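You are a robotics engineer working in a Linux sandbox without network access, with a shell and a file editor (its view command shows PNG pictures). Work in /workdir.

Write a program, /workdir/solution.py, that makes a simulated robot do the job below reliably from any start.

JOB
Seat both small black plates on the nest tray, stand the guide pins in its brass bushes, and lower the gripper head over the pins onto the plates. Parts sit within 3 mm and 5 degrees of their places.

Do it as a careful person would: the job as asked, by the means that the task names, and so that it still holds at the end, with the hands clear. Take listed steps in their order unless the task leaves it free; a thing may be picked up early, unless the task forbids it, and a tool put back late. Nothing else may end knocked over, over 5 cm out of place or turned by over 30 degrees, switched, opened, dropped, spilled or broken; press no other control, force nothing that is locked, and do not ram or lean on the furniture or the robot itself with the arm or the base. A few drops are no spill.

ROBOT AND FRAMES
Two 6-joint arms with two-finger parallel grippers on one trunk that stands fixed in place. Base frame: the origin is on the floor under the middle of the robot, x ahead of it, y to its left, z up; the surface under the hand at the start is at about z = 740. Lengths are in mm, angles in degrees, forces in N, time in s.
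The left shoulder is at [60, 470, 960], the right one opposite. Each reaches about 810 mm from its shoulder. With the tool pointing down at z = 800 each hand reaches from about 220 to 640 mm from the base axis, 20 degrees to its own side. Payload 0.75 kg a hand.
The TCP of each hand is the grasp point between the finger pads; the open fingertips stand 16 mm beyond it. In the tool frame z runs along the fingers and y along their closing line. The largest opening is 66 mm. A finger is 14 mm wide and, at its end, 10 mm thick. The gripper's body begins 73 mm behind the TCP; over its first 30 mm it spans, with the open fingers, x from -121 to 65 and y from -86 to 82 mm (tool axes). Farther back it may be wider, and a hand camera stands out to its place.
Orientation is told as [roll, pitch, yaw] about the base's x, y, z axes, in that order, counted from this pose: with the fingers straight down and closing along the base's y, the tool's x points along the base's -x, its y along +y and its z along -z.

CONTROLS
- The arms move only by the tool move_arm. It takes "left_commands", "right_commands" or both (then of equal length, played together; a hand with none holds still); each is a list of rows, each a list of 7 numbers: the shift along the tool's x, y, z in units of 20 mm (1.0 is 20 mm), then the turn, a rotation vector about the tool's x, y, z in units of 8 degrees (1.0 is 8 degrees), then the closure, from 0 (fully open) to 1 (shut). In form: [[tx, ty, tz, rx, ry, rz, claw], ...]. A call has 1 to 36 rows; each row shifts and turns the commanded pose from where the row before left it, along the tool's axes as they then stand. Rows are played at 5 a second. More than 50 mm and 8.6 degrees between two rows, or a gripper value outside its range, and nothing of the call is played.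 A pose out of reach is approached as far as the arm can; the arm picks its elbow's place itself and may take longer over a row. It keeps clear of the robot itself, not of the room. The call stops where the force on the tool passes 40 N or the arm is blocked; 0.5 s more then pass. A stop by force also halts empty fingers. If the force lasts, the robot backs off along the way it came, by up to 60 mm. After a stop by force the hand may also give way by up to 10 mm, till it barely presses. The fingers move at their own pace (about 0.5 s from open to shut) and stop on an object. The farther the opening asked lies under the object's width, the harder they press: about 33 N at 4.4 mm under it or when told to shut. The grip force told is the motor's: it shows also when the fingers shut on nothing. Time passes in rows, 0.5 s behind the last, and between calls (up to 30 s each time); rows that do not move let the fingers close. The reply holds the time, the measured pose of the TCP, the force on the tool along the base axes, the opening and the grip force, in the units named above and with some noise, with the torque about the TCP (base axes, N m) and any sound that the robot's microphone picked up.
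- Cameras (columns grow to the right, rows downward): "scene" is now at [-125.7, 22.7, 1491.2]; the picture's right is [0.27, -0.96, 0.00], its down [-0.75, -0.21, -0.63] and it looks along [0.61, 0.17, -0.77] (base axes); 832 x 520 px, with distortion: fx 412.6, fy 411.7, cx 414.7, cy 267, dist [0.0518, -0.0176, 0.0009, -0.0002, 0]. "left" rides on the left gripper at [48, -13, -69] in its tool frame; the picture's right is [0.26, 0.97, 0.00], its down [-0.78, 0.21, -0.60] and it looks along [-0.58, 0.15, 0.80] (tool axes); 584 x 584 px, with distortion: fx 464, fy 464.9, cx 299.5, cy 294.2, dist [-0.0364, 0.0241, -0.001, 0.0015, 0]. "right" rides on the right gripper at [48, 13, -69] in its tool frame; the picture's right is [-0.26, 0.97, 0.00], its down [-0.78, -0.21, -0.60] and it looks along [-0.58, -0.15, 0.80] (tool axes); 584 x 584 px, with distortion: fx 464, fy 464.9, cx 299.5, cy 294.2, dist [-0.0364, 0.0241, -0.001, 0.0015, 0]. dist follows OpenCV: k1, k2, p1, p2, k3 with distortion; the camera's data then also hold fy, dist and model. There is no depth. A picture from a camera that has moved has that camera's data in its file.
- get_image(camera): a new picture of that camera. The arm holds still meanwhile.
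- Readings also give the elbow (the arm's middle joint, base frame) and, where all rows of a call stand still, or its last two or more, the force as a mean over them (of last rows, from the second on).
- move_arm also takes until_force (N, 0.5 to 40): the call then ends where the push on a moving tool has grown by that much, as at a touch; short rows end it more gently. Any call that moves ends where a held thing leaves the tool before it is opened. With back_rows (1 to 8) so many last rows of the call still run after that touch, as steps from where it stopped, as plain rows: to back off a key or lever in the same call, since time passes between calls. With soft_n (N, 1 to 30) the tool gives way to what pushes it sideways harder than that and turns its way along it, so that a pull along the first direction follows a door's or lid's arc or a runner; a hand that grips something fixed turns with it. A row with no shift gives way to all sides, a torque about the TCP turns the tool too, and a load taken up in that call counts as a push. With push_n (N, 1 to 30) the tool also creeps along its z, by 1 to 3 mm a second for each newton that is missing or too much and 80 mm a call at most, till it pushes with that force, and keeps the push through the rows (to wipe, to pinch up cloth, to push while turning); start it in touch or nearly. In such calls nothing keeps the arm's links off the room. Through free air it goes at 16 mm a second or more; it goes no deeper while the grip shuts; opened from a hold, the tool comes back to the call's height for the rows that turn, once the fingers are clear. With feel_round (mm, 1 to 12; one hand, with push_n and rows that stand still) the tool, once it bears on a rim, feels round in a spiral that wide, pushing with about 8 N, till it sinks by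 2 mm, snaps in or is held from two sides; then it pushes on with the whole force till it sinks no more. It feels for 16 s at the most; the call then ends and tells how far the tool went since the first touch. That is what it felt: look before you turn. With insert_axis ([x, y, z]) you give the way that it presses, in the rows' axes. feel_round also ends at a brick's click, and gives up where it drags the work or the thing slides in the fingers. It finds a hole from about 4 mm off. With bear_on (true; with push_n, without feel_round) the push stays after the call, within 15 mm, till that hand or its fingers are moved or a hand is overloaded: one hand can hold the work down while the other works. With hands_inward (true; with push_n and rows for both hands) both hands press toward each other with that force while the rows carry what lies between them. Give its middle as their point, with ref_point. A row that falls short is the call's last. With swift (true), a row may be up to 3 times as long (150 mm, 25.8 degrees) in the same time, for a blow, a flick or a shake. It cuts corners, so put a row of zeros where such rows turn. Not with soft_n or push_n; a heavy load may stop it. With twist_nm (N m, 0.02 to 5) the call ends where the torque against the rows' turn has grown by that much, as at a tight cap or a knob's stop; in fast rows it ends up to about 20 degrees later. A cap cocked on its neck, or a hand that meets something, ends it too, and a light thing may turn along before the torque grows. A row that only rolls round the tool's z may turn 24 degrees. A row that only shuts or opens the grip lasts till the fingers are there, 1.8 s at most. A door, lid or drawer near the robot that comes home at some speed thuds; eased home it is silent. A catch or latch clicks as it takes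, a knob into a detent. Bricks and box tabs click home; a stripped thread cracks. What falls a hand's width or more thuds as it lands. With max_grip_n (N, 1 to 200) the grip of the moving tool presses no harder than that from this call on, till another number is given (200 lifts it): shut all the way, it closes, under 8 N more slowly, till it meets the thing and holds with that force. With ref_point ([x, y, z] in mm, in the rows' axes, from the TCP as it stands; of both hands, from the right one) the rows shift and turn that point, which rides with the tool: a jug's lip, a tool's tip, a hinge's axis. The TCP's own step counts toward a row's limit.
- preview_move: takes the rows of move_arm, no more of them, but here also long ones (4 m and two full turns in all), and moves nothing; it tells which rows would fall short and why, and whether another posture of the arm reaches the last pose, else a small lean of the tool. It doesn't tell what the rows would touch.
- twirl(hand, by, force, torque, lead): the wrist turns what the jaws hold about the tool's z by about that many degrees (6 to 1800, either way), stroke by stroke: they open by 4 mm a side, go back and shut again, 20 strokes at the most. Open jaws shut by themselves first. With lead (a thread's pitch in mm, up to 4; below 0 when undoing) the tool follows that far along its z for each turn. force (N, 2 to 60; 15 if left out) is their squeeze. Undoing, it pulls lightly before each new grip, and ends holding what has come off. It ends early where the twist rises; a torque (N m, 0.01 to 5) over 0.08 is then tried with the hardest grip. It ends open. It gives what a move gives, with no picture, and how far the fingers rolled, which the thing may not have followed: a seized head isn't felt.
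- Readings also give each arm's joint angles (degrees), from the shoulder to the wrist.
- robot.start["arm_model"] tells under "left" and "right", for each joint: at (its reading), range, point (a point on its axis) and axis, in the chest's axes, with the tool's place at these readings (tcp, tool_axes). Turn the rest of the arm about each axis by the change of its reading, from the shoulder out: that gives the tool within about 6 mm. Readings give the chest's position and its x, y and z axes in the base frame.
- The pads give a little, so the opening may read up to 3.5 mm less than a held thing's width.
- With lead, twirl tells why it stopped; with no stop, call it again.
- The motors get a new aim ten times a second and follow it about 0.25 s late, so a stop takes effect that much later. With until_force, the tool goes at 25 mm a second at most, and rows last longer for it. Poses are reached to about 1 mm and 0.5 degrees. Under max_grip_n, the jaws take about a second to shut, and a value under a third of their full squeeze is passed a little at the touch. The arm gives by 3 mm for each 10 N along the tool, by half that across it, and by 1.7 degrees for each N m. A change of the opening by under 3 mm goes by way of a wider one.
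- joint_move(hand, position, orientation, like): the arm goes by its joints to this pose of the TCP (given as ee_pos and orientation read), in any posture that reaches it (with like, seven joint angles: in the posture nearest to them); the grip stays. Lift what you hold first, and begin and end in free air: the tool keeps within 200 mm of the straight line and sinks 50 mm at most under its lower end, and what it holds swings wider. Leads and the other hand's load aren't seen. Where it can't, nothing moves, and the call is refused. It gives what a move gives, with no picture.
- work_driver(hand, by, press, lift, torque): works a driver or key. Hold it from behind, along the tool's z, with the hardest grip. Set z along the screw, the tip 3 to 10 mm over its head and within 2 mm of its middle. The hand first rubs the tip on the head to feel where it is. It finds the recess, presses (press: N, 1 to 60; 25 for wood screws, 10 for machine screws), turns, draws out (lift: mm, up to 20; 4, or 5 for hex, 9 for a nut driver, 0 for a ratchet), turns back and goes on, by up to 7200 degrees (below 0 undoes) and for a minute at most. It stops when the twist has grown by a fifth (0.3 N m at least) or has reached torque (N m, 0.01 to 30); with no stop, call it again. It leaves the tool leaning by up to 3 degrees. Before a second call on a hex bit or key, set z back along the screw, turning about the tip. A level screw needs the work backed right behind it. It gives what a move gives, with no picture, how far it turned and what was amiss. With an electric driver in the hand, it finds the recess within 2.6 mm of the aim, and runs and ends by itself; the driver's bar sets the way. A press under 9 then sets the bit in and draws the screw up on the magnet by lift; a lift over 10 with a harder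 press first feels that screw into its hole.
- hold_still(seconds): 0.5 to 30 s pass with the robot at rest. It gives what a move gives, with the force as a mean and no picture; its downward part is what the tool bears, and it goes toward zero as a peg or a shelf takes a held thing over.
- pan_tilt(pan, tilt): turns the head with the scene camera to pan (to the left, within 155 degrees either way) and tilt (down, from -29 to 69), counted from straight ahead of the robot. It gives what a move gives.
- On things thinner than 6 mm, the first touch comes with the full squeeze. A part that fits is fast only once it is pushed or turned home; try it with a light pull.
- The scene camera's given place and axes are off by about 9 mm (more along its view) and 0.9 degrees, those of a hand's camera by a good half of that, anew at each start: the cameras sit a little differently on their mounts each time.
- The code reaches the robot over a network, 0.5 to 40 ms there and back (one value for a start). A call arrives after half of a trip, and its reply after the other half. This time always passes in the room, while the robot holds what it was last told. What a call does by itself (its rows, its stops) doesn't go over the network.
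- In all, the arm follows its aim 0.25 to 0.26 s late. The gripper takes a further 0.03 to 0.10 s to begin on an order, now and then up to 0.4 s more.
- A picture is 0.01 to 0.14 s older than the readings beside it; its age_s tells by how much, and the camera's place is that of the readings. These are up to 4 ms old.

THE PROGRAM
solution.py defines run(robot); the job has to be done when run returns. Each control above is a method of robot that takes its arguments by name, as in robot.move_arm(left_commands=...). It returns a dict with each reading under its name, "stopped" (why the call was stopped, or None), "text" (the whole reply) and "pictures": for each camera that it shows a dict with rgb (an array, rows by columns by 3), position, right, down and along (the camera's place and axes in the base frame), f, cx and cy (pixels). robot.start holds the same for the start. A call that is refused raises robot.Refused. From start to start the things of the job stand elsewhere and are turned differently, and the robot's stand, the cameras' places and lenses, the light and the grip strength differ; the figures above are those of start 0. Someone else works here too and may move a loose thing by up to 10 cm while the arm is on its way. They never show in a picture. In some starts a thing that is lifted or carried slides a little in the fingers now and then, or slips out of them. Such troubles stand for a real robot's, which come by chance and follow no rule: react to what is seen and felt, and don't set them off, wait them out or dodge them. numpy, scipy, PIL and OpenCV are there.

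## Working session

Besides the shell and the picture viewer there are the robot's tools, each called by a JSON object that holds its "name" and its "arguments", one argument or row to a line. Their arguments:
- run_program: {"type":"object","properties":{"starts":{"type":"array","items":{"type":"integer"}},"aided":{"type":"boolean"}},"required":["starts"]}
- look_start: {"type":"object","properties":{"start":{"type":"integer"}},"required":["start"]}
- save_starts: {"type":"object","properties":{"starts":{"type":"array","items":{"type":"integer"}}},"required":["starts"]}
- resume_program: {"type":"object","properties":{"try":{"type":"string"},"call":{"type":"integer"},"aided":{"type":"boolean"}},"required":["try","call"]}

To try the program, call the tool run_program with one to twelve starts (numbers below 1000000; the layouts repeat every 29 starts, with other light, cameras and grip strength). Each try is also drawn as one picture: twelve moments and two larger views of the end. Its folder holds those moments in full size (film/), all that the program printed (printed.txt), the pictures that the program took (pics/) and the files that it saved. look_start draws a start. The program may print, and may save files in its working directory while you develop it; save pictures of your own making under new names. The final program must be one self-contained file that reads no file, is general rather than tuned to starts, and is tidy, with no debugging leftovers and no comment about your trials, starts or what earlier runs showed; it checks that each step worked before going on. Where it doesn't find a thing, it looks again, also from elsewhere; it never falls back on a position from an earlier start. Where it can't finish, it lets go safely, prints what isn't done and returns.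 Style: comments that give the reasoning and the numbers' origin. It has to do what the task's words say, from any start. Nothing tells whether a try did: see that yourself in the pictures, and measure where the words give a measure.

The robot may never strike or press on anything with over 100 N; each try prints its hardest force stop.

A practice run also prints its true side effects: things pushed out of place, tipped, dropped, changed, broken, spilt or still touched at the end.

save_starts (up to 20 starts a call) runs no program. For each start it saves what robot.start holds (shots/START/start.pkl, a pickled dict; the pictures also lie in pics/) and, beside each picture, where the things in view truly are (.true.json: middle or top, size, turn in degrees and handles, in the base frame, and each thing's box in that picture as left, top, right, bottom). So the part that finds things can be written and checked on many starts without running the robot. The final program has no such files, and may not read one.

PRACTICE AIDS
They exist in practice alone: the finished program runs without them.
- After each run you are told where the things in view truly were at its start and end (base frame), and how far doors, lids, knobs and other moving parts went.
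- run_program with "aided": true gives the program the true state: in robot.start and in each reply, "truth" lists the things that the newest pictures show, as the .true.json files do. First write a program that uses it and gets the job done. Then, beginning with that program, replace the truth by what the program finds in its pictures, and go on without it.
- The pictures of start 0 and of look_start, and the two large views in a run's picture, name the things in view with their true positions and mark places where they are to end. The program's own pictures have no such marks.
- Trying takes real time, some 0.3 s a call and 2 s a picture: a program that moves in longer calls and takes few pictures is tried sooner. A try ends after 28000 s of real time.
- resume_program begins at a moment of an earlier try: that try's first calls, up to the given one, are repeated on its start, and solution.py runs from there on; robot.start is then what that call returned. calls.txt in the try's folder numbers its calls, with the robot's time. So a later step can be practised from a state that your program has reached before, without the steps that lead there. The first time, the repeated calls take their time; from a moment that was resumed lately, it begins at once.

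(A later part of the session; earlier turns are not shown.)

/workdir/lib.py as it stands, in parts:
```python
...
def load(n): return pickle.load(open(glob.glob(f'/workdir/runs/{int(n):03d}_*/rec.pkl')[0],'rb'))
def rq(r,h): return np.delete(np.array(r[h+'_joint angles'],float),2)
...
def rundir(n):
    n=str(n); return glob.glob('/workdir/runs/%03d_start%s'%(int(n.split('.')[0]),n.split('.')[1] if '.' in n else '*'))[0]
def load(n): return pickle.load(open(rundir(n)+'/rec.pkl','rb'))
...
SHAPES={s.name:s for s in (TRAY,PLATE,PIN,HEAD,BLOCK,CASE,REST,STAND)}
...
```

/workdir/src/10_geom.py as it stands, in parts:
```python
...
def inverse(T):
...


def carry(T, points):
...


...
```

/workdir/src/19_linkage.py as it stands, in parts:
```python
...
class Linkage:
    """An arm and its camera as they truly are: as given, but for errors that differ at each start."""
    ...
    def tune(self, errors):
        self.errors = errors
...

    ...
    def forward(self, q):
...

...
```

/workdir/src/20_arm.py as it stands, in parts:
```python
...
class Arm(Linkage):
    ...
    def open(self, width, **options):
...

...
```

View /workdir/v/a.png

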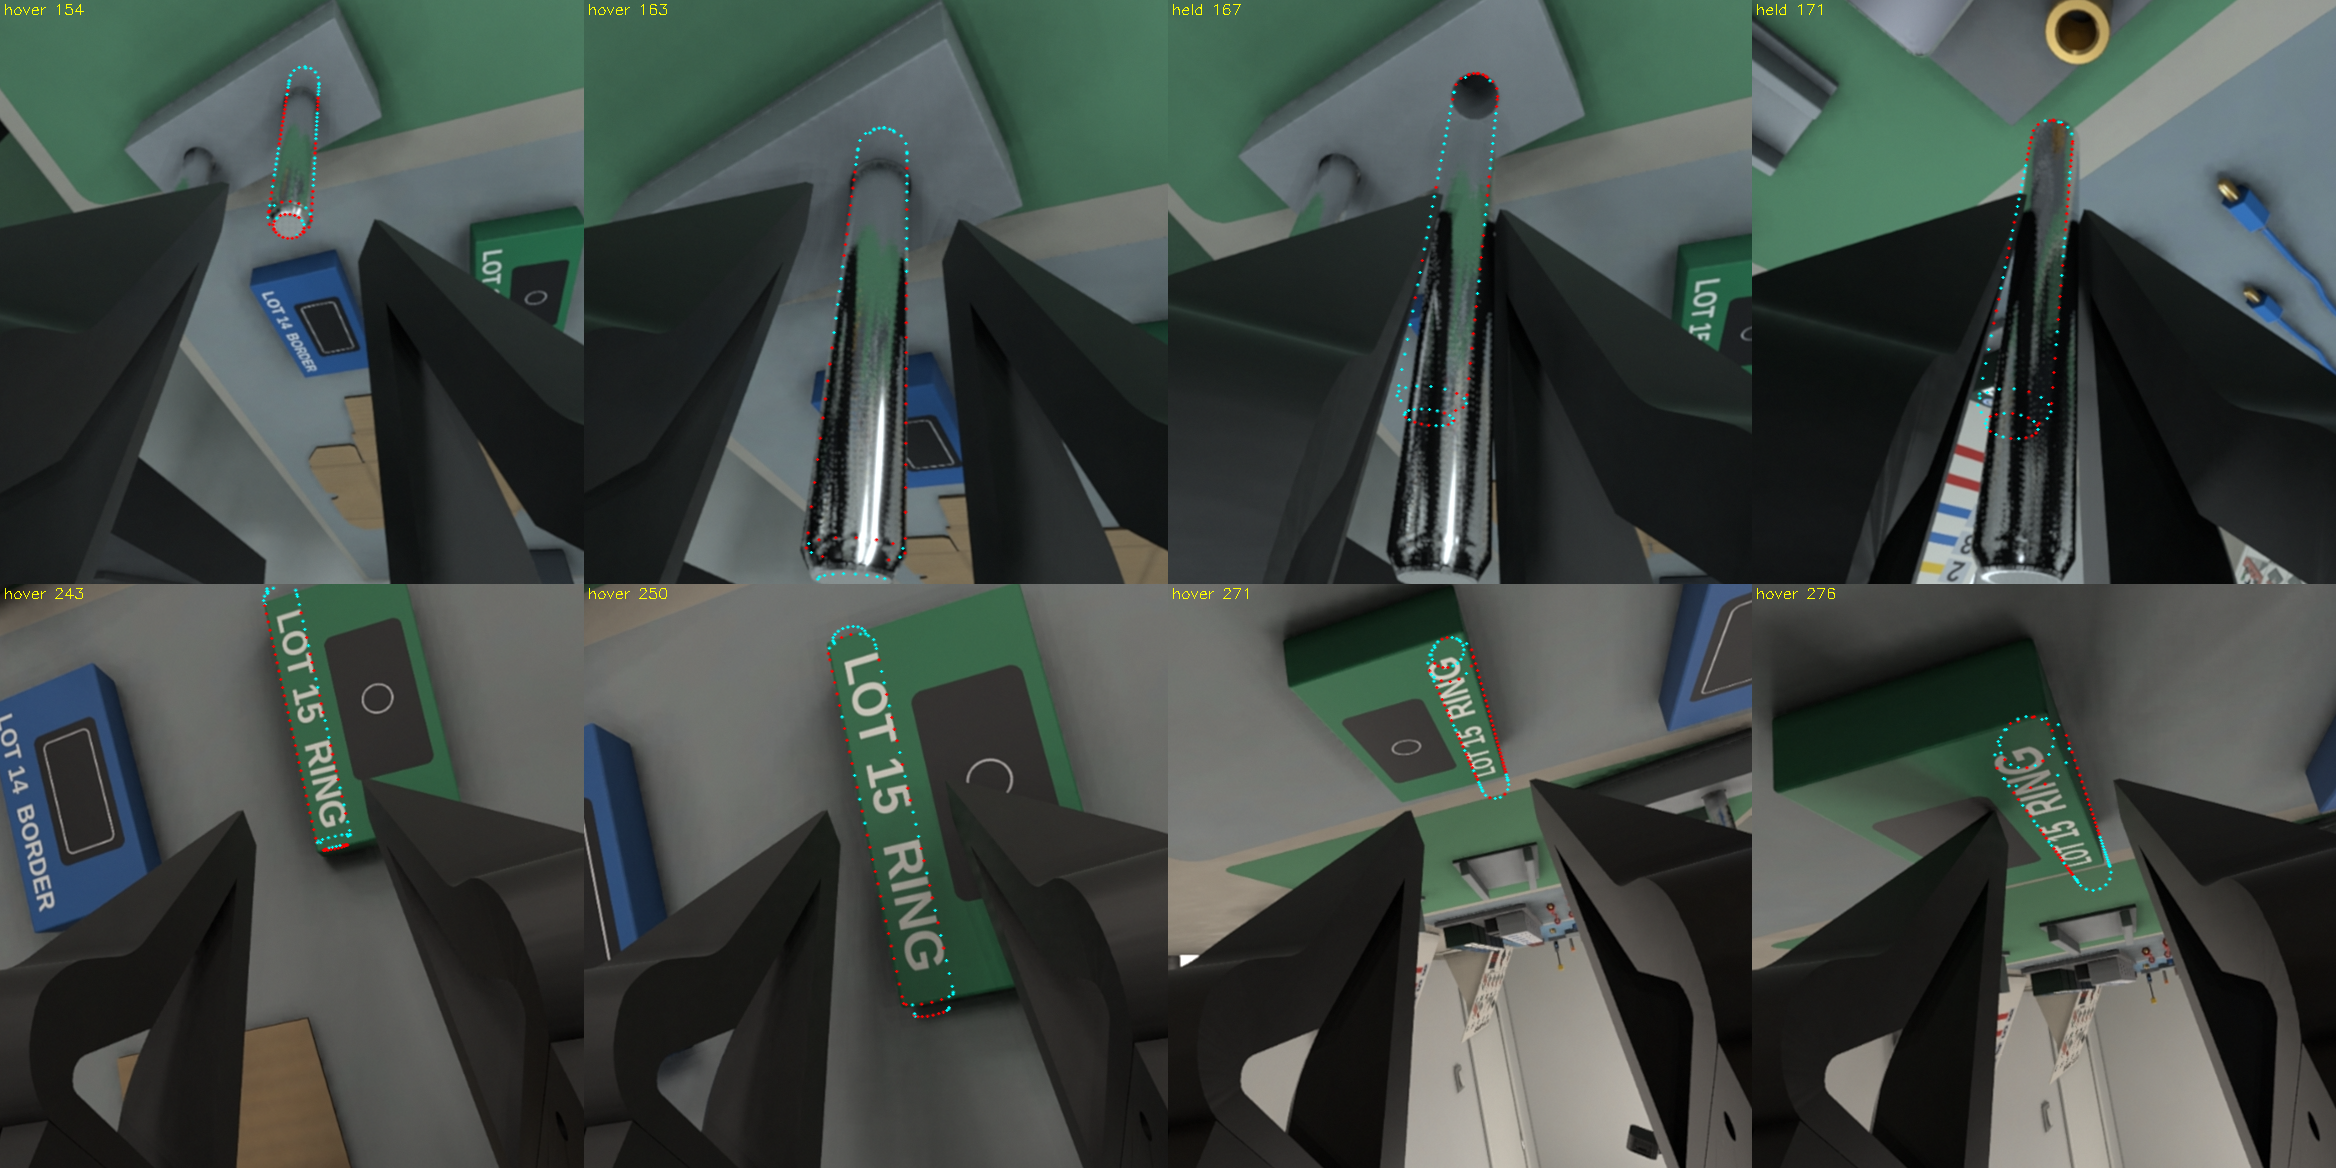

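```bash
cd /workdir && cat > t57.py <<'EOF'
# true motion of held things in the tool frame, per pick
from lib import *
import re
NAME={'plate':'small black plate','pin':'guide pin','head':'gripper head'}
def runs(pat=('02[3-9]','0[3-9]?')):
    for d in sorted(sum([glob.glob('runs/%s_*'%p) for p in pat],[])):
        if all(os.path.exists(d+'/'+f) for f in('rec.pkl','cal.pkl','ev.pkl')) and not d.startswith('runs/029') and not d.startswith('runs/025'): yield '%d.%s'%(int(d[5:8]),d.split('start')[1])
if __name__=='__main__':
  for n in runs():
    L=load(n); tp,A=pickle.load(open(rundir(n)+'/cal.pkl','rb')); arms={s:Linkage(s) for s in A}
    for s in A: arms[s].tune(A[s])
    E=pickle.load(open(rundir(n)+'/ev.pkl','rb')); ref=None
    for tag,call,_,_,_,_,cam,th in E:
        if tag not in('hover','held') or L[call][0]!='get_image': continue
        side=L[call][1]['camera']; a=arms[side]; T=a.forward(rq(L[call-1][2],side)+a.offsets); name,P=th[0]; S=SHAPES[name]
        est=carry(P if tag=='hover' else T@P,S.middle); c=[t for t in L[call][2].get('truth',[]) if t['name']==NAME[name]]
        if not c: continue
        t=min(c,key=lambda t:np.linalg.norm(t['centre']-est)); p=carry(inverse(T),t['centre']); err=(est-t['centre'])@T[:3,:3]
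        if tag=='hover': ref=p; last=p; herr=err; continue
        if np.linalg.norm(p-last)>3.5 or np.linalg.norm(err)>4: print(n,call,name,'moved',(p-last).round(0),'down',(-T[2,:3]).round(1),'tilt',t['tilt'],'err',err.round(0),'hover err',herr.round(0))
        last=p
EOF
python t57.py
```

```text
23.0 85 plate moved [ -3.  -1. -51.] down [-0.4  0.   0.9] tilt 0 err [4. 1. 2.] hover err [3. 1. 2.]
23.0 90 plate moved [8. 2. 4.] down [-0.4  0.   0.9] tilt 0 err [-4. -1. -2.] hover err [3. 1. 2.]
23.1 113 plate moved [ -6.  -1. -55.] down [-0.5  0.   0.9] tilt 3 err [3. 2. 2.] hover err [2. 2. 2.]
23.1 117 plate moved [3. 5. 2.] down [-0.5  0.   0.8] tilt 1 err [-1. -3. -0.] hover err [2. 2. 2.]
23.1 148 plate moved [  0.   4. -51.] down [ 0. -0.  1.] tilt 0 err [-3.  1.  0.] hover err [-3.  2. -0.]
23.1 152 plate moved [-2.  3.  0.] down [0. 0. 1.] tilt 0 err [-1. -2. -0.] hover err [-3.  2. -0.]
23.1 176 pin moved [ -1.  -0. -96.] down [ 0. -0.  1.] tilt 0 err [-1.  2. -1.] hover err [-2.  3.  0.]
23.1 179 pin moved [-0.  4. -0.] down [-0.  0.  1.] tilt 2 err [-1. -2. -1.] hover err [-2.  3.  0.]
23.1 201 pin moved [ -2.  -2. -94.] down [0. 0. 1.] tilt 0 err [-2.  3.  0.] hover err [-2.  2.  1.]
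23.1 204 pin moved [-1.  6.  0.] down [-0.  0.  1.] tilt 1 err [ 0. -3.  0.] hover err [-2.  2.  1.]
23.1 227 head moved [ -5.  -0. -79.] down [ 0.7 -0.   0.7] tilt 1 err [ 0. -2.  0.] hover err [-1. -3. -0.]
23.1 232 head moved [ 0. -5.  5.] down [ 0.7 -0.   0.7] tilt 2 err [-1.  3. -0.] hover err [-1. -3. -0.]
23.2 86 plate moved [ -3.   3. -54.] down [0.4 0.  0.9] tilt 0 err [-2. -4.  1.] hover err [-3. -5.  1.]
23.2 90 plate moved [ 1. -1.  0.] down [0.4 0.  0.9] tilt 0 err [-4. -3.  1.] hover err [-3. -5.  1.]
23.2 115 plate moved [  4.  -3. -43.] down [-0.  0.  1.] tilt 0 err [ 3.  4. -0.] hover err [ 3.  5. -0.]
23.2 120 plate moved [10.  7. -1.] down [-0.  0.  1.] tilt 0 err [-6. -2.  0.] hover err [ 3.  5. -0.]
23.2 143 plate moved [  0.  -0. -53.] down [0. 0. 1.] tilt 0 err [-7. -2.  0.] hover err [-7. -3.  0.]
23.2 147 plate moved [0. 1. 1.] down [0. 0. 1.] tilt 0 err [-7. -3. -0.] hover err [-7. -3.  0.]
23.2 170 pin moved [  1.   4. -93.] down [0. 0. 1.] tilt 0 err [-6. -3. -1.] hover err [-6. -3. -0.]
23.2 173 pin moved [ 1. -1. -2.] down [0. 0. 1.] tilt 1 err [-6. -2.  1.] hover err [-6. -3. -0.]
23.2 191 pin moved [  3.  -0. -94.] down [ 0. -0.  1.] tilt 0 err [-5. -3. -1.] hover err [-5. -4.  0.]
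23.2 194 pin moved [-0. -1.  0.] down [-0.  0.  1.] tilt 1 err [-6. -2. -0.] hover err [-5. -4.  0.]
23.2 219 head moved [ -3.  -1. -85.] down [ 0.1 -0.   1. ] tilt 5 err [-8. -1.  2.] hover err [-8. -2.  2.]
23.2 223 head moved [-11.   5.   2.] down [0.2 0.  1. ] tilt 2 err [ 3. -7. -0.] hover err [-8. -2.  2.]
23.3 89 plate moved [  5.   1. -49.] down [ 0.7 -0.   0.7] tilt 10 err [-1. -3.  1.] hover err [-1. -3.  2.]
23.3 94 plate moved [-0. -6.  4.] down [ 0.6 -0.   0.8] tilt 9 err [ 1.  3. -1.] hover err [-1. -3.  2.]
23.3 129 plate moved [ -3.   4. -50.] down [-0.2  0.1  1. ] tilt 10 err [ 3. -1.  1.] hover err [ 3. -1.  0.]
23.3 133 plate moved [4. 2. 0.] down [-0.  0.  1.] tilt 0 err [-2. -2.  0.] hover err [ 3. -1.  0.]
23.3 154 plate moved [-0. -0.  4.] down [0. 0. 1.] tilt 0 err [-2. -2.  0.] hover err [ 3. -1.  0.]
23.3 180 pin moved [ -1.  -2. -95.] down [ 0. -0.  1.] tilt 1 err [1. 3. 1.] hover err [1. 3. 0.]
23.3 183 pin moved [2. 6. 1.] down [0. 0. 1.] tilt 1 err [-1. -3. -0.] hover err [1. 3. 0.]
23.3 204 pin moved [ -1.  -2. -94.] down [ 0. -0.  1.] tilt 0 err [0. 2. 0.] hover err [1. 3. 0.]
23.3 207 pin moved [ 2.  5. -0.] down [ 0. -0.  1.] tilt 1 err [-2. -2.  0.] hover err [1. 3. 0.]
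23.3 234 head moved [ -2.   1. -78.] down [-0.6  0.1  0.8] tilt 8 err [-0.  4.  1.] hover err [-1.  5.  0.]
23.3 241 head moved [-0.  7.  3.] down [-0.7 -0.   0.7] tilt 2 err [-2. -2. -0.] hover err [-1.  5.  0.]
23.5 106 plate moved [  0.  -0. -45.] down [0.  0.1 1. ] tilt 5 err [-5. -5.  2.] hover err [-5. -4.  1.]
23.5 110 plate moved [-1.  0.  1.] down [0. 0. 1.] tilt 0 err [-4. -5.  0.] hover err [-5. -4.  1.]
23.5 132 plate moved [ -2.  -0. -47.] down [ 0.2 -0.   1. ] tilt 0 err [ 0. -6.  1.] hover err [-0. -6.  1.]
23.5 137 plate moved [ -3. -12.   2.] down [ 0.2 -0.   1. ] tilt 0 err [ 4.  5. -1.] hover err [-0. -6.  1.]
23.5 154 pin moved [ -5.  -0. -94.] down [-0. -0.  1.] tilt 0 err [3. 5. 3.] hover err [2. 6. 0.]
23.5 157 pin moved [ 6. 11. -1.] down [-0.1  0.   1. ] tilt 4 err [-4. -5.  3.] hover err [2. 6. 0.]
23.5 177 pin moved [ -4.  -2. -94.] down [ 0. -0.  1.] tilt 1 err [3. 4. 0.] hover err [3. 5. 0.]
23.5 180 pin moved [ 5. 10. -0.] down [0. 0. 1.] tilt 0 err [-2. -6. -1.] hover err [3. 5. 0.]
23.5 204 head moved [  1.   1. -78.] down [-0.7  0.2  0.7] tilt 14 err [-0. 10.  0.] hover err [-1.  9.  0.]
23.5 210 head moved [ 2. 15.  2.] down [-0.8  0.   0.6] tilt 1 err [-2. -5. -2.] hover err [-1.  9.  0.]
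23.6 111 plate moved [ -1.  -2. -58.] down [ 0.  -0.1  1. ] tilt 11 err [-1.  3. -0.] hover err [-1.  3. -0.]
23.6 116 plate moved [-3.  3.  0.] down [0.2 0.  1. ] tilt 0 err [ 2.  1. -0.] hover err [-1.  3. -0.]
23.6 139 pin moved [  1.  -1. -58.] down [-0.8  0.   0.6] tilt 1 err [ 1. -1.  1.] hover err [ 1. -2.  1.]
23.6 143 pin moved [ 2. -4. -0.] down [ 0.6 -0.   0.8] tilt 90 err [-0.  3.  0.] hover err [ 1. -2.  1.]
23.6 185 pin moved [  3.  -1. -60.] down [-0.8  0.   0.6] tilt 1 err [ 2. -1.  1.] hover err [ 2. -1.  1.]
23.6 189 pin moved [ 2. -4.  1.] down [0.6 0.  0.8] tilt 90 err [ 0.  3. -1.] hover err [ 2. -1.  1.]
23.6 212 pin moved [ -0.   8. -55.] down [ 0.5 -0.   0.9] tilt 89 err [-0.  2. -0.] hover err [ 3.  4. -1.]
23.6 228 pin moved [ 0. -0.  1.] down [0.5 0.  0.9] tilt 90 err [-2.  4. -2.] hover err [ 3.  4. -1.]
23.6 237 pin moved [ 0. -0.  0.] down [0.5 0.  0.9] tilt 89 err [-0.  4. -2.] hover err [ 3.  4. -1.]
24.0 91 plate moved [-1. -1. -0.] down [0.4 0.4 0.9] tilt 22 err [-1.  5. -0.] hover err [-2.  4. -0.]
24.0 96 plate moved [-6.  4.  2.] down [ 0.4 -0.   0.9] tilt 1 err [ 5.  1. -1.] hover err [-2.  4. -0.]
24.0 117 plate moved [-1. -0.  0.] down [-0.4  0.   0.9] tilt 1 err [4. 1. 2.] hover err [3. 0. 2.]
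24.0 122 plate moved [7. 2. 4.] down [-0.4  0.   0.9] tilt 1 err [-4. -1. -2.] hover err [3. 0. 2.]
24.0 171 pin moved [0. 2. 0.] down [ 0. -0.  1.] tilt 0 err [-4. -0. -1.] hover err [-7.  1.  1.]
24.0 197 head moved [0. 1. 0.] down [0. 0. 1.] tilt 1 err [ 2.  4. -0.] hover err [2. 3. 0.]
24.0 202 head moved [ 1.  8. -0.] down [-0.  0.  1.] tilt 1 err [ 1. -4.  0.] hover err [2. 3. 0.]
24.11 219 plate moved [ 0. -4. -0.] down [ 0. -0.  1.] tilt 1 err [-2.  1.  1.] hover err [-2.  1.  1.]
24.11 307 head moved [-4. -1.  1.] down [0.8 0.  0.6] tilt 3 err [ 0. -0. -1.] hover err [-1. -0. -1.]
24.12 183 pin moved [ 0.  1. -1.] down [ 0. -0.  1.] tilt 1 err [ 2. -0.  7.] hover err [ 2.  0. -1.]
24.12 186 pin moved [ 2.  0. -1.] down [ 0. -0.  1.] tilt 0 err [-5. -1.  8.] hover err [ 2.  0. -1.]
24.12 195 pin moved [ 0. -1.  0.] down [0. 0. 1.] tilt 1 err [-4. -0. 16.] hover err [ 2.  0. -1.]
24.12 197 pin moved [ 1. -0.  0.] down [0. 0. 1.] tilt 1 err [-4. -0. 16.] hover err [ 2.  0. -1.]
24.12 200 pin moved [-1.  1.  1.] down [0. 0. 1.] tilt 1 err [-3. -1. 15.] hover err [ 2.  0. -1.]
24.12 550 plate moved [-3. -2.  1.] down [ 0.4 -0.   0.9] tilt 0 err [ 2.  1. -1.] hover err [-1. -1.  0.]
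24.6 123 plate moved [ 3. -2.  1.] down [-0.4 -0.   0.9] tilt 0 err [-3. -1. -1.] hover err [ 0. -3.  0.]
24.6 217 pin moved [-0.  2. -1.] down [ 0.2 -0.   1. ] tilt 1 err [ 6. -2. 15.] hover err [-1. -1. -1.]
24.6 221 pin moved [-1. -3. -0.] down [0.1 0.  1. ] tilt 4 err [ 7.  1. 15.] hover err [-1. -1. -1.]
24.6 246 pin moved [-0. -1.  0.] down [ 0. -0.  1.] tilt 0 err [ 4.  2. -1.] hover err [2. 0. 0.]
24.6 275 head moved [ 1. -5.  0.] down [-0.  0.  1.] tilt 1 err [-1.  2.  1.] hover err [-1. -3.  0.]
24.7 90 plate moved [-0. -0. -0.] down [0. 0. 1.] tilt 10 err [5. 1. 0.] hover err [ 5.  1. -0.]
24.7 94 plate moved [-0. -1.  1.] down [ 0.2 -0.   1. ] tilt 0 err [ 6.  3. -1.] hover err [ 5.  1. -0.]
24.7 126 plate moved [ 0. -1. -0.] down [ 0.2 -0.   1. ] tilt 10 err [ 3. -5. -1.] hover err [ 3. -5. -1.]
24.7 131 plate moved [-3. -7. -2.] down [-0. -0.  1.] tilt 0 err [5. 2. 1.] hover err [ 3. -5. -1.]
24.7 156 pin moved [ 0. -1.  0.] down [ 0.4 -0.   0.9] tilt 0 err [ 7. -1.  3.] hover err [ 4. -2. -2.]
24.7 159 pin moved [-1. -3. -0.] down [0.3 0.  0.9] tilt 6 err [8. 2. 4.] hover err [ 4. -2. -2.]
24.7 166 pin moved [-0. -0.  0.] down [0.3 0.  0.9] tilt 5 err [8. 2. 3.] hover err [ 4. -2. -2.]
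24.7 179 pin moved [ 0. -1. -1.] down [0.3 0.  0.9] tilt 5 err [7. 3. 5.] hover err [ 4. -2. -2.]
24.7 190 pin moved [-0.  0.  0.] down [0.3 0.  0.9] tilt 6 err [8. 3. 4.] hover err [ 4. -2. -2.]
24.7 197 pin moved [0. 1. 0.] down [0.4 0.  0.9] tilt 5 err [8. 2. 5.] hover err [ 4. -2. -2.]
24.7 211 pin moved [ 0. -1. -1.] down [0.4 0.  0.9] tilt 6 err [7. 3. 5.] hover err [ 4. -2. -2.]
24.7 221 pin moved [-0. -0.  0.] down [0.4 0.  0.9] tilt 5 err [7. 3. 5.] hover err [ 4. -2. -2.]
24.7 251 pin moved [ 0. -1.  0.] down [0. 0. 1.] tilt 0 err [ 4.  2. -0.] hover err [ 4.  3. -0.]
24.7 254 pin moved [-1.  0. -1.] down [0. 0. 1.] tilt 0 err [ 5.  2. -1.] hover err [ 4.  3. -0.]
24.8 86 plate moved [ 1. -1. -0.] down [0.4 0.2 0.9] tilt 15 err [-4.  1.  1.] hover err [-4.  1.  1.]
24.8 165 plate moved [ 0. -1.  0.] down [0.4 0.  0.9] tilt 0 err [-2.  4.  0.] hover err [-1.  3.  1.]
24.8 168 plate moved [ 2.  2. -1.] down [0.4 0.  0.9] tilt 0 err [-4.  2.  1.] hover err [-1.  3.  1.]
24.8 191 plate moved [ 2. -0. -1.] down [-0.2 -0.   1. ] tilt 0 err [-5.  2.  0.] hover err [-3.  2. -1.]
24.8 195 plate moved [-7. -1.  4.] down [-0.2  0.   1. ] tilt 0 err [1. 3. 0.] hover err [-3.  2. -1.]
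24.8 218 plate moved [-0. -0. -0.] down [-0.  0.  1.] tilt 0 err [ 2. -4.  1.] hover err [ 1. -4.  1.]
24.8 222 plate moved [ 2. -7.  0.] down [0. 0. 1.] tilt 1 err [0. 3. 1.] hover err [ 1. -4.  1.]
24.8 252 pin moved [-2. -6.  1.] down [-0.  0.  1.] tilt 2 err [ 3.  2. -1.] hover err [ 0. -3. -1.]
24.8 276 pin moved [ 1. -6. -1.] down [-0.  0.  1.] tilt 1 err [ 1.  3. -2.] hover err [-0. -2. -1.]
24.8 300 head moved [-1.  3. -1.] down [ 0.4 -0.   0.9] tilt 6 err [ 3.  5. -0.] hover err [ 2.  7. -1.]
24.8 308 head moved [ 1.  1. -3.] down [-0.3 -0.2  0.9] tilt 48 err [2. 4. 3.] hover err [ 2.  7. -1.]
26.13 109 plate moved [-0. -1.  2.] down [ 0.4 -0.   0.9] tilt 1 err [-1.  4. -1.] hover err [-1.  4.  2.]
26.13 141 plate moved [4. 6. 0.] down [-0. -0.  1.] tilt 1 err [-3. -2. -0.] hover err [ 0.  4. -0.]
26.13 172 plate moved [-1. -0. -1.] down [-0. -0.  1.] tilt 0 err [4. 2. 0.] hover err [ 3.  2. -1.]
26.13 201 pin moved [-7. -4.  0.] down [0. 0. 1.] tilt 0 err [3. 2. 0.] hover err [-3. -1.  0.]
26.13 232 pin moved [-5. -3. -1.] down [ 0. -0.  1.] tilt 1 err [2. 2. 1.] hover err [-4. -2.  0.]
26.13 256 head moved [ 0. -0. -1.] down [ 0.4 -0.   0.9] tilt 11 err [4. 0. 0.] hover err [ 4.  0. -1.]
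26.13 269 head moved [ 4. -4. -0.] down [0.6 0.  0.8] tilt 1 err [-2.  4.  1.] hover err [ 4.  0. -1.]
26.13 302 head moved [-0. -0. -1.] down [ 0. -0.  1.] tilt 1 err [-2.  4.  1.] hover err [-2.  3. -1.]
26.13 306 head moved [0. 1. 1.] down [-0.  0.  1.] tilt 1 err [-2.  4. -0.] hover err [-2.  3. -1.]
26.14 90 plate moved [-0. -0. -1.] down [0. 0. 1.] tilt 10 err [-5.  9.  1.] hover err [-5.  8.  0.]
26.14 94 plate moved [ 2.  4. -0.] down [0.2 0.  1. ] tilt 0 err [-7.  5.  1.] hover err [-5.  8.  0.]
26.14 118 plate moved [0. 0. 0.] down [-0. -0.  1.] tilt 0 err [-14.   4.   1.] hover err [-14.   5.   1.]
26.14 122 plate moved [-25.  -4.   1.] down [ 0. -0.  1.] tilt 1 err [10.  7.  0.] hover err [-14.   5.   1.]
26.14 147 plate moved [-1. -0.  0.] down [-0.  0.  1.] tilt 0 err [ 7. -3.  1.] hover err [ 6. -4.  1.]
26.14 152 plate moved [ -2. -10.   0.] down [-0.  0.  1.] tilt 1 err [8. 7. 1.] hover err [ 6. -4.  1.]
26.14 184 pin moved [0. 1. 1.] down [-0. -0.  1.] tilt 0 err [ 5.  7. -0.] hover err [4. 8. 1.]
26.14 188 pin moved [-4. -2. -0.] down [0. 0. 1.] tilt 1 err [ 8. 10.  0.] hover err [4. 8. 1.]
26.14 209 pin moved [1. 4. 0.] down [ 0. -0.  1.] tilt 1 err [4. 8. 0.] hover err [3. 9. 1.]
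26.14 212 pin moved [-4.  2. -0.] down [0. 0. 1.] tilt 1 err [8. 6. 0.] hover err [3. 9. 1.]
26.14 237 head moved [ 2. -1. -2.] down [-0.6  0.1  0.8] tilt 11 err [ -6. -15.   0.] hover err [ -4. -15.  -1.]
26.14 244 head moved [-11. -22.  -6.] down [-0.7  0.   0.7] tilt 1 err [5. 7. 7.] hover err [ -4. -15.  -1.]
26.15 118 plate moved [ 1. -0.  1.] down [ 0.5 -0.1  0.8] tilt 12 err [-5. -7.  1.] hover err [-4. -7.  1.]
26.15 123 plate moved [-5.  1.  5.] down [0.7 0.  0.7] tilt 3 err [ 1. -8. -3.] hover err [-4. -7.  1.]
26.15 154 plate moved [ 1.  0. -2.] down [-0.  0.  1.] tilt 0 err [ 2. -8.  0.] hover err [ 3. -8. -1.]
26.15 158 plate moved [11. -5.  1.] down [-0.  0.  1.] tilt 1 err [-9. -3. -1.] hover err [ 3. -8. -1.]
26.15 182 plate moved [-0. -2. -0.] down [-0.2 -0.   1. ] tilt 0 err [8. 4. 2.] hover err [8. 3. 2.]
26.15 186 plate moved [15.  7. 10.] down [-0.2 -0.   1. ] tilt 1 err [-9. -3. -2.] hover err [8. 3. 2.]
26.15 188 plate moved [0. 0. 0.] down [-0.2 -0.   1. ] tilt 1 err [-9. -3. -2.] hover err [8. 3. 2.]
26.15 193 plate moved [-0. -0. -0.] down [-0.2  0.   1. ] tilt 1 err [-9. -3. -2.] hover err [8. 3. 2.]
26.15 225 pin moved [1. 0. 1.] down [ 0.2 -0.   1. ] tilt 1 err [-7. -4.  2.] hover err [-8. -3.  1.]
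26.15 228 pin moved [-0.  3. -1.] down [0.2 0.  1. ] tilt 0 err [-7. -7.  2.] hover err [-8. -3.  1.]
26.15 255 pin moved [ 0.  0. -0.] down [0.2 0.  1. ] tilt 0 err [-5.  7.  3.] hover err [-7.  9.  2.]
26.15 258 pin moved [ 4. 10. -1.] down [0.2 0.  1. ] tilt 2 err [-9. -3.  3.] hover err [-7.  9.  2.]
26.15 283 head moved [-0.  1.  2.] down [-0. -0.  1.] tilt 2 err [-10.  -3.  -1.] hover err [-10.  -3.   1.]
26.15 289 head moved [-12.   6.  -2.] down [-0.  0.  1.] tilt 1 err [ 2. -9.  1.] hover err [-10.  -3.   1.]
26.15 302 head moved [-1.  0.  0.] down [-0.1 -0.   1. ] tilt 1 err [ 3. -9.  0.] hover err [-10.  -3.   1.]
26.16 87 plate moved [ 5. -2.  2.] down [-0.5  0.   0.8] tilt 1 err [-1.  3.  0.] hover err [-1.  4.  0.]
26.16 121 plate moved [-7.  0.  1.] down [-0. -0.  1.] tilt 0 err [ 4.  2. -0.] hover err [-3.  3.  0.]
26.16 153 plate moved [ 5. -1. -3.] down [0.4 0.  0.9] tilt 0 err [-4. -1.  1.] hover err [ 2. -1. -2.]
26.16 181 pin moved [-1.  1.  0.] down [ 0.2 -0.   1. ] tilt 1 err [-4. -0.  3.] hover err [-5. -1.  1.]
26.16 184 pin moved [-0.  2. -0.] down [0.2 0.  1. ] tilt 1 err [-3. -2.  2.] hover err [-5. -1.  1.]
26.16 205 pin moved [-0. -0. -0.] down [-0.  0.  1.] tilt 0 err [-4. -1. -1.] hover err [-4.  0. -1.]
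26.16 208 pin moved [-3.  3.  0.] down [0. 0. 1.] tilt 2 err [-1. -3. -3.] hover err [-4.  0. -1.]
26.16 245 head moved [-4.  4.  0.] down [ 0. -0.  1.] tilt 1 err [ 1. -3.  0.] hover err [-4.  0.  1.]
26.17 85 plate moved [-0.  0.  0.] down [0.2 0.  1. ] tilt 0 err [-5. -1. -1.] hover err [-5. -2. -0.]
26.17 89 plate moved [-2. -6.  6.] down [ 0.2 -0.   1. ] tilt 1 err [-1.  5. -1.] hover err [-5. -2. -0.]
26.17 91 plate moved [-1. -0. -1.] down [ 0.2 -0.   1. ] tilt 1 err [-1.  5.  0.] hover err [-5. -2. -0.]
26.17 96 plate moved [ 1. -1.  0.] down [0.2 0.  1. ] tilt 1 err [-2.  6. -0.] hover err [-5. -2. -0.]
< truncated lines 148-267 >
...r [9. 1. 8.] hover err [ 4. -0.  5.]
27.19 333 head moved [-1. -0.  1.] down [-0.6  0.1  0.8] tilt 8 err [9. 1. 7.] hover err [ 4. -0.  5.]
27.19 336 head moved [ 1. -0. -1.] down [-0.6  0.1  0.8] tilt 8 err [9. 1. 7.] hover err [ 4. -0.  5.]
27.19 339 head moved [0. 0. 0.] down [-0.6  0.1  0.8] tilt 8 err [9. 1. 7.] hover err [ 4. -0.  5.]
27.19 342 head moved [0. 0. 0.] down [-0.6  0.1  0.8] tilt 8 err [9. 1. 7.] hover err [ 4. -0.  5.]
27.19 345 head moved [0. 0. 0.] down [-0.6  0.1  0.8] tilt 8 err [9. 1. 7.] hover err [ 4. -0.  5.]
27.19 348 head moved [0. 0. 0.] down [-0.6  0.1  0.8] tilt 8 err [9. 1. 7.] hover err [ 4. -0.  5.]
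27.19 351 head moved [-1. -0.  1.] down [-0.6  0.1  0.8] tilt 8 err [10.  1.  7.] hover err [ 4. -0.  5.]
27.19 354 head moved [ 1. -0. -1.] down [-0.6  0.1  0.8] tilt 8 err [9. 1. 7.] hover err [ 4. -0.  5.]
27.19 357 head moved [0. 0. 0.] down [-0.6  0.1  0.8] tilt 8 err [9. 1. 7.] hover err [ 4. -0.  5.]
27.19 360 head moved [0. 0. 0.] down [-0.6  0.1  0.8] tilt 8 err [9. 1. 7.] hover err [ 4. -0.  5.]
27.19 363 head moved [0. 0. 0.] down [-0.6  0.1  0.8] tilt 8 err [9. 1. 7.] hover err [ 4. -0.  5.]
27.19 366 head moved [0. 0. 0.] down [-0.6  0.1  0.8] tilt 8 err [9. 1. 7.] hover err [ 4. -0.  5.]
27.19 369 head moved [0. 0. 0.] down [-0.6  0.1  0.8] tilt 8 err [9. 1. 7.] hover err [ 4. -0.  5.]
27.19 372 head moved [0. 0. 0.] down [-0.6  0.1  0.8] tilt 8 err [9. 1. 7.] hover err [ 4. -0.  5.]
27.19 375 head moved [0. 0. 0.] down [-0.6  0.1  0.8] tilt 8 err [9. 1. 7.] hover err [ 4. -0.  5.]
27.19 378 head moved [0. 0. 0.] down [-0.6  0.1  0.8] tilt 8 err [9. 1. 7.] hover err [ 4. -0.  5.]
27.19 381 head moved [0. 0. 0.] down [-0.6  0.1  0.8] tilt 8 err [9. 1. 7.] hover err [ 4. -0.  5.]
27.19 384 head moved [-0.  0.  0.] down [-0.6  0.1  0.8] tilt 7 err [9. 1. 7.] hover err [ 4. -0.  5.]
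27.19 387 head moved [0. 0. 0.] down [-0.6  0.1  0.8] tilt 7 err [9. 1. 7.] hover err [ 4. -0.  5.]
27.19 390 head moved [0. 0. 0.] down [-0.6  0.1  0.8] tilt 7 err [9. 1. 7.] hover err [ 4. -0.  5.]
27.19 393 head moved [ 1. -0. -1.] down [-0.6  0.1  0.8] tilt 7 err [8. 2. 8.] hover err [ 4. -0.  5.]
27.20 88 plate moved [ 1. -1. -0.] down [0.1 0.1 1. ] tilt 12 err [-5.  3.  1.] hover err [-5.  3.  0.]
27.20 91 plate moved [-1. -0.  1.] down [ 0.2 -0.   1. ] tilt 0 err [-4.  3.  0.] hover err [-5.  3.  0.]
27.20 116 plate moved [ 1. -1. -1.] down [-0.2  0.4  0.9] tilt 20 err [ 1.  5. -2.] hover err [ 1.  4. -1.]
27.20 120 plate moved [-2.  2. -3.] down [-0.2  0.   1. ] tilt 1 err [3. 3. 1.] hover err [ 1.  4. -1.]
27.20 148 plate moved [ 0. -0.  1.] down [-0.2  0.   1. ] tilt 0 err [-3.  2. -1.] hover err [-3.  2. -0.]
27.20 152 plate moved [-5. -0. -1.] down [-0.2  0.   1. ] tilt 1 err [ 2.  3. -0.] hover err [-3.  2. -0.]
27.20 205 pin moved [-1. -5.  0.] down [0.2 0.  1. ] tilt 1 err [-1.  2.  1.] hover err [-2. -3. -0.]
27.20 235 pin moved [-1. -5. -0.] down [0.2 0.  1. ] tilt 0 err [ 3.  4. -1.] hover err [ 1. -1. -1.]
27.20 269 head moved [ 0.  1. -0.] down [-0.6 -0.2  0.8] tilt 12 err [-5. -2. -3.] hover err [-5. -1. -3.]
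27.20 276 head moved [-6. -4. -5.] down [-0.7 -0.   0.7] tilt 0 err [1. 2. 2.] hover err [-5. -1. -3.]
27.21 246 head moved [-2.  1.  4.] down [-0.7  0.   0.8] tilt 2 err [-0. -2.  1.] hover err [-2. -2. -0.]
27.22 97 plate moved [ 1. -4.  0.] down [-0.2 -0.   1. ] tilt 0 err [-3.  2. -1.] hover err [-3. -2. -0.]
27.22 128 plate moved [0. 1. 1.] down [-0.5  0.   0.8] tilt 0 err [-3.  3. -3.] hover err [-3.  2. -1.]
27.22 134 plate moved [-4. -1. -4.] down [-0.5  0.   0.8] tilt 0 err [1. 4. 2.] hover err [-3.  2. -1.]
27.22 158 plate moved [-0.  0.  0.] down [-0.  0.  1.] tilt 0 err [2. 4. 1.] hover err [2. 4. 0.]
27.22 162 plate moved [ 7.  6. -0.] down [-0.  0.  1.] tilt 1 err [-5. -2.  1.] hover err [2. 4. 0.]
27.22 190 plate moved [-0.  0. -0.] down [-0.2  0.   1. ] tilt 0 err [3. 3. 2.] hover err [3. 3. 1.]
27.22 194 plate moved [8. 5. 2.] down [-0.2  0.   1. ] tilt 1 err [-5. -2. -1.] hover err [3. 3. 1.]
27.22 222 pin moved [1. 0. 0.] down [ 0.4 -0.   0.9] tilt 1 err [ 3. -3. -0.] hover err [ 2. -2. -1.]
27.22 226 pin moved [ 5.  1. -1.] down [ 0.4 -0.   0.9] tilt 0 err [-2. -3.  1.] hover err [ 2. -2. -1.]
27.22 249 pin moved [-1.  1.  0.] down [-0.2  0.   1. ] tilt 1 err [ 2. -4. -0.] hover err [-0. -3.  1.]
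27.22 254 pin moved [ 7. -2.  2.] down [-0.2  0.   1. ] tilt 0 err [-4. -2. -2.] hover err [-0. -3.  1.]
27.22 278 head moved [ 1.  0. -0.] down [0.6 0.  0.8] tilt 12 err [-5. -0.  4.] hover err [-3. -1.  5.]
27.22 286 head moved [-1.  1.  1.] down [0.7 0.  0.7] tilt 0 err [-3. -2.  3.] hover err [-3. -1.  5.]
27.23 86 plate moved [-0.  1. -0.] down [0.2 0.4 0.9] tilt 22 err [-8. -1.  1.] hover err [-9. -2.  2.]
27.23 91 plate moved [-11.   2.   2.] down [ 0.2 -0.   1. ] tilt 1 err [ 3. -3. -0.] hover err [-9. -2.  2.]
27.23 126 plate moved [-0. -0. -0.] down [-0.4 -0.   0.9] tilt 0 err [-5. -7. -1.] hover err [-5. -7. -1.]
27.23 156 plate moved [0. 0. 0.] down [ 0.2 -0.   1. ] tilt 0 err [0. 9. 0.] hover err [1. 8. 1.]
27.24 86 plate moved [1. 1. 1.] down [0.2 0.1 1. ] tilt 11 err [-5. -0.  0.] hover err [-4.  0.  1.]
27.24 118 plate moved [-0.  0. -0.] down [0.2 0.1 1. ] tilt 14 err [ 4. -2. -1.] hover err [ 3. -2. -0.]
27.24 123 plate moved [ 6.  1. -2.] down [ 0.4 -0.   0.9] tilt 0 err [-2. -3.  1.] hover err [ 3. -2. -0.]
27.4 88 plate moved [-1. -0.  1.] down [-0.5  0.   0.8] tilt 0 err [ 1. -5.  0.] hover err [ 1. -5.  1.]
27.4 93 plate moved [ 3. -8.  1.] down [-0.5  0.   0.8] tilt 1 err [-2.  3. -1.] hover err [ 1. -5.  1.]
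27.4 118 plate moved [ 1.  0. -0.] down [-0. -0.  1.] tilt 0 err [1. 4. 0.] hover err [1. 4. 0.]
27.4 148 pin moved [-0.  0.  0.] down [ 0.2 -0.   1. ] tilt 1 err [ 3.  4. -1.] hover err [ 1.  4. -1.]
27.4 152 pin moved [ 5.  2. -1.] down [0.2 0.  1. ] tilt 2 err [-3.  2.  0.] hover err [ 1.  4. -1.]
27.4 177 pin moved [-0.  1. -0.] down [0.2 0.  1. ] tilt 0 err [-5.  2.  4.] hover err [-8.  2.  2.]
27.4 180 pin moved [-1. -1. -0.] down [ 0.2 -0.   1. ] tilt 1 err [-3.  3.  5.] hover err [-8.  2.  2.]
27.4 205 head moved [-0. -0. -1.] down [ 0.4 -0.   0.9] tilt 7 err [-1.  5.  1.] hover err [-1.  5.  0.]
27.4 212 head moved [-3.  8.  1.] down [ 0.5 -0.   0.9] tilt 1 err [ 2. -3. -0.] hover err [-1.  5.  0.]
28.10 88 plate moved [-0.  2.  1.] down [ 0.3 -0.4  0.8] tilt 24 err [-0.  5.  2.] hover err [-1.  6.  3.]
28.10 93 plate moved [ 5.  5. -0.] down [0.4 0.  0.9] tilt 1 err [-6.  0.  3.] hover err [-1.  6.  3.]
28.10 119 plate moved [-1. -1. -0.] down [0.4 0.  0.9] tilt 1 err [-5. -3.  3.] hover err [-6. -2.  2.]
28.10 123 plate moved [ 1. -2. -1.] down [ 0.4 -0.   0.9] tilt 1 err [-5. -1.  3.] hover err [-6. -2.  2.]
28.10 152 pin moved [0. 1. 0.] down [ 0.2 -0.   1. ] tilt 2 err [-7.  2.  1.] hover err [-7.  2.  1.]
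28.10 155 pin moved [-2.  2. -0.] down [0.2 0.  1. ] tilt 0 err [-5.  0.  2.] hover err [-7.  2.  1.]
28.10 184 pin moved [-0. -1. -1.] down [-0.  0.  1.] tilt 0 err [-7.  1.  2.] hover err [-7.  1. -0.]
28.10 187 pin moved [-6.  7. -0.] down [0. 0. 1.] tilt 1 err [-1. -6.  1.] hover err [-7.  1. -0.]
28.10 215 head moved [1. 1. 1.] down [0.1 0.  1. ] tilt 91 err [-6.  3.  2.] hover err [-5.  3.  1.]
28.10 222 head moved [1. 1. 4.] down [-0.3 -0.1  1. ] tilt 87 err [-7.  2. -1.] hover err [-5.  3.  1.]
28.10 228 head moved [0. 5. 2.] down [0.3 0.  1. ] tilt 91 err [-5. -3.  2.] hover err [-5.  3.  1.]
28.10 259 head moved [-0.  0.  0.] down [ 0.3 -0.   1. ] tilt 89 err [-5. -3.  3.] hover err [-5. -2.  2.]
28.10 262 head moved [-0.  0.  0.] down [0.3 0.  1. ] tilt 91 err [-5. -3.  2.] hover err [-5. -2.  2.]
28.10 289 head moved [0. 1. 0.] down [-0.5 -0.   0.9] tilt 89 err [ 1. -4.  2.] hover err [ 2. -4.  2.]
28.10 294 head moved [ 4. -5. -4.] down [ 0.9 -0.   0.5] tilt 0 err [-3.  0.  6.] hover err [ 2. -4.  2.]
28.25 90 plate moved [-0.  1.  0.] down [-0.5  0.   0.8] tilt 1 err [-5.  2. -2.] hover err [-5.  3. -1.]
28.25 95 plate moved [-10.  -0.  -2.] down [-0.5  0.   0.8] tilt 5 err [4. 2. 3.] hover err [-5.  3. -1.]
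28.25 155 plate moved [ 0. -2.  0.] down [0. 0. 1.] tilt 0 err [-5. -3.  1.] hover err [-4. -4.  1.]
28.25 185 plate moved [-1. -0. -0.] down [0. 0. 1.] tilt 1 err [-2. -5.  1.] hover err [-3. -4.  1.]
28.25 189 plate moved [-7. -7.  2.] down [0. 0. 1.] tilt 0 err [ 5.  1. -0.] hover err [-3. -4.  1.]
28.25 223 pin moved [-0.  1. -0.] down [ 0. -0.  1.] tilt 0 err [-4. -3.  1.] hover err [-6. -3.  2.]
28.25 226 pin moved [-8. -5.  4.] down [0.1 0.  1. ] tilt 2 err [ 4.  2. -3.] hover err [-6. -3.  2.]
28.25 254 pin moved [ 0. -1.  0.] down [ 0. -0.  1.] tilt 0 err [3. 2. 2.] hover err [3. 2. 1.]
28.25 307 head moved [-1.  1. -0.] down [-0.5 -0.   0.8] tilt 1 err [-4. -3. -1.] hover err [-5. -2. -2.]
28.25 312 head moved [-5.  1. -2.] down [-0.5  0.   0.8] tilt 0 err [ 1. -4.  0.] hover err [-5. -2. -2.]
28.26 89 plate moved [-0.  0.  0.] down [0.4 0.  0.9] tilt 0 err [ 3. -6. -2.] hover err [ 3. -6. -1.]
28.26 93 plate moved [ 1. -4. -1.] down [ 0.4 -0.   0.9] tilt 0 err [ 2. -3. -1.] hover err [ 3. -6. -1.]
28.26 122 plate moved [-0. -0. -0.] down [-0.2  0.   1. ] tilt 0 err [ 7. -2.  2.] hover err [ 7. -2.  2.]
28.26 127 plate moved [4. 1. 1.] down [-0.2  0.   1. ] tilt 0 err [ 3. -3.  1.] hover err [ 7. -2.  2.]
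28.26 153 pin moved [-0.  1.  0.] down [ 0.4 -0.   0.9] tilt 0 err [ 3.  6. -0.] hover err [ 2.  6. -0.]
28.26 157 pin moved [-2.  6.  1.] down [ 0.4 -0.   0.9] tilt 0 err [ 5. -0. -1.] hover err [ 2.  6. -0.]
28.26 186 pin moved [-0. -2.  0.] down [0. 0. 1.] tilt 0 err [ 4. -3. -0.] hover err [ 4. -4.  1.]
28.26 189 pin moved [ 1. -0. -1.] down [0. 0. 1.] tilt 1 err [ 3. -3.  1.] hover err [ 4. -4.  1.]
28.26 215 head moved [-0.  1. -1.] down [ 0.5 -0.1  0.9] tilt 89 err [ 5. -1. -3.] hover err [ 5. -1. -3.]
28.26 221 head moved [11. -2.  5.] down [-0.9 -0.   0.5] tilt 4 err [-4.  1. -5.] hover err [ 5. -1. -3.]
28.26 252 head moved [-0.  1. -1.] down [-0. -0.  1.] tilt 1 err [-1. -5.  1.] hover err [ 0. -5.  0.]
28.26 256 head moved [ 4. -2.  1.] down [-0.  0.  1.] tilt 0 err [-4. -3. -0.] hover err [ 0. -5.  0.]
28.27 92 plate moved [ 5. -3. -1.] down [ 0.2 -0.   1. ] tilt 1 err [-5.  1.  0.] hover err [-0. -3.  0.]
28.27 137 plate moved [4. 3. 1.] down [-0.  0.  1.] tilt 1 err [-5.  1.  0.] hover err [-1.  4.  1.]
28.27 169 pin moved [ 6.  3. -2.] down [0.2 0.  1. ] tilt 1 err [-5.  1.  2.] hover err [ 0.  3. -0.]
28.27 198 pin moved [-0. -3. 20.] down [ 0. -0.  1.] tilt 0 err [ 3. -0. -1.] hover err [ 1. -1.  0.]
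28.27 202 pin moved [ 7. -1.  1.] down [0. 0. 1.] tilt 1 err [-6.  1.  0.] hover err [ 1. -1.  0.]
28.27 233 head moved [ 1. -1.  0.] down [0.5 0.1 0.8] tilt 14 err [-4.  4.  3.] hover err [-3.  4.  3.]
28.27 241 head moved [-0.  4.  0.] down [0.7 0.  0.7] tilt 0 err [-4. -0.  2.] hover err [-3.  4.  3.]
30.13 86 plate moved [-1. -3. -2.] down [ 0.4 -0.4  0.8] tilt 18 err [-1.  4.  2.] hover err [-1.  4.  2.]
30.13 128 plate moved [-4.  2.  0.] down [-0.  0.  1.] tilt 0 err [3. 2. 0.] hover err [1. 4. 0.]
30.13 163 plate moved [-1.  1. -0.] down [-0. -0.  1.] tilt 0 err [4. 2. 0.] hover err [ 3.  2. -1.]
30.13 187 pin moved [-7. -4. -0.] down [0. 0. 1.] tilt 1 err [4. 2. 0.] hover err [-3. -1. -0.]
30.13 214 pin moved [-5. -3.  1.] down [ 0. -0.  1.] tilt 1 err [ 2.  1. -0.] hover err [-4. -1. -0.]
30.13 241 head moved [ 2. -1.  1.] down [ 0.5 -0.   0.9] tilt 5 err [ 6.  0. -0.] hover err [ 4.  1. -1.]
30.13 252 head moved [-1.  0.  1.] down [0.6 0.  0.8] tilt 0 err [ 4.  0. -2.] hover err [ 4.  1. -1.]
30.13 279 head moved [2. 4. 0.] down [ 0.2 -0.   1. ] tilt 1 err [ 1. -4.  0.] hover err [ 5.  0. -0.]
30.18 89 plate moved [4. 4. 4.] down [0.2 0.  1. ] tilt 8 err [ 0. -3.  0.] hover err [ 3.  0. -0.]
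30.18 95 plate moved [1. 1. 1.] down [ 0.3 -0.   0.9] tilt 1 err [-1. -5. -0.] hover err [ 3.  0. -0.]
30.18 120 plate moved [-0.  0. -1.] down [-0. -0.  1.] tilt 0 err [-0. -5.  0.] hover err [-1. -4. -0.]
30.18 124 plate moved [ 4. -5.  4.] down [-0.  0.  1.] tilt 1 err [-4.  0. -0.] hover err [-1. -4. -0.]
30.18 149 plate moved [-0.  4. -1.] down [ 0.3 -0.   1. ] tilt 4 err [-1. -3.  1.] hover err [-2. -3. -0.]
30.18 152 plate moved [ 2. -4.  1.] down [ 0.2 -0.   1. ] tilt 0 err [-4.  1.  0.] hover err [-2. -3. -0.]
30.18 183 plate moved [-0. -0. -0.] down [ 0.2 -0.   1. ] tilt 1 err [-4.  1.  1.] hover err [-4.  0.  1.]
30.18 216 plate moved [1. 0. 0.] down [0.2 0.  1. ] tilt 2 err [-5. -0.  0.] hover err [-4.  0.  1.]
30.18 246 pin moved [-0. -2.  0.] down [0.2 0.  1. ] tilt 0 err [-3.  4.  1.] hover err [-4.  4.  0.]
30.18 250 pin moved [ 2.  5. -0.] down [0.2 0.  1. ] tilt 1 err [-5. -1.  1.] hover err [-4.  4.  0.]
30.18 275 pin moved [ 0. -1.  0.] down [-0. -0.  1.] tilt 1 err [-4. -2.  1.] hover err [-5. -1.  1.]
30.18 278 pin moved [ 1. -2.  0.] down [ 0. -0.  1.] tilt 2 err [-4.  0.  0.] hover err [-5. -1.  1.]
30.18 302 head moved [ 1. -0. -1.] down [-0.7  0.   0.7] tilt 0 err [2. 1. 5.] hover err [3. 1. 4.]
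30.18 308 head moved [ 0.  1. -0.] down [-0.7  0.   0.7] tilt 0 err [ 2. -0.  4.] hover err [3. 1. 4.]
30.18 328 head moved [-1.  1. -0.] down [0.5 0.  0.9] tilt 0 err [-3. -1.  3.] hover err [-4. -0.  2.]
30.18 333 head moved [-0.  0. -1.] down [0.5 0.  0.9] tilt 0 err [-3. -1.  3.] hover err [-4. -0.  2.]
30.18 353 head moved [ 0.  1. -0.] down [ 0.5 -0.   0.9] tilt 1 err [-4. -0.  3.] hover err [-4. -0.  3.]
30.18 358 head moved [-8. -1.  6.] down [ 0.5 -0.   0.9] tilt 1 err [ 4.  1. -3.] hover err [-4. -0.  3.]
30.19 88 plate moved [-1.  1. -1.] down [0.4 0.4 0.8] tilt 19 err [-1.  6. -1.] hover err [-1.  5. -1.]
30.19 148 plate moved [ 4. -6.  0.] down [0. 0. 1.] tilt 1 err [-1.  3. -0.] hover err [ 4. -2.  1.]
30.19 207 pin moved [ 1. -1. -0.] down [0.2 0.  1. ] tilt 1 err [-4.  2.  2.] hover err [-5.  1.  2.]
30.19 210 pin moved [-2. -0. -0.] down [0.2 0.  1. ] tilt 2 err [-2.  2.  4.] hover err [-5.  1.  2.]
30.19 234 head moved [ 1. -1. -0.] down [-0.7  0.   0.7] tilt 0 err [ 3. -0.  7.] hover err [3. 0. 6.]
30.19 241 head moved [ 1. -2.  1.] down [-0.7  0.   0.7] tilt 1 err [2. 1. 6.] hover err [3. 0. 6.]
30.19 265 head moved [-1. -1. -0.] down [-0.5  0.   0.8] tilt 1 err [3. 3. 3.] hover err [3. 2. 3.]
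30.9 125 plate moved [-1.  1. -1.] down [-0. -0.  1.] tilt 0 err [5. 2. 1.] hover err [4. 2. 0.]
30.9 129 plate moved [0. 2. 1.] down [-0. -0.  1.] tilt 0 err [4. 0. 0.] hover err [4. 2. 0.]
30.9 167 pin moved [-1. -1. -0.] down [ 0.2 -0.   1. ] tilt 1 err [-1. -2. 26.] hover err [-3. -3.  0.]
30.9 171 pin moved [-2. -5.  1.] down [0.4 0.  0.9] tilt 10 err [-4.  3. 23.] hover err [-3. -3.  0.]
30.9 173 pin moved [-1.  1.  0.] down [0.4 0.  0.9] tilt 10 err [-4.  2. 23.] hover err [-3. -3.  0.]
30.9 176 pin moved [-0. -0. -1.] down [0.2 0.  1. ] tilt 1 err [-3.  3. 23.] hover err [-3. -3.  0.]
30.9 419 pin moved [-5. -5. -0.] down [0.2 0.  1. ] tilt 1 err [3. 3. 1.] hover err [-3. -2. -0.]
```

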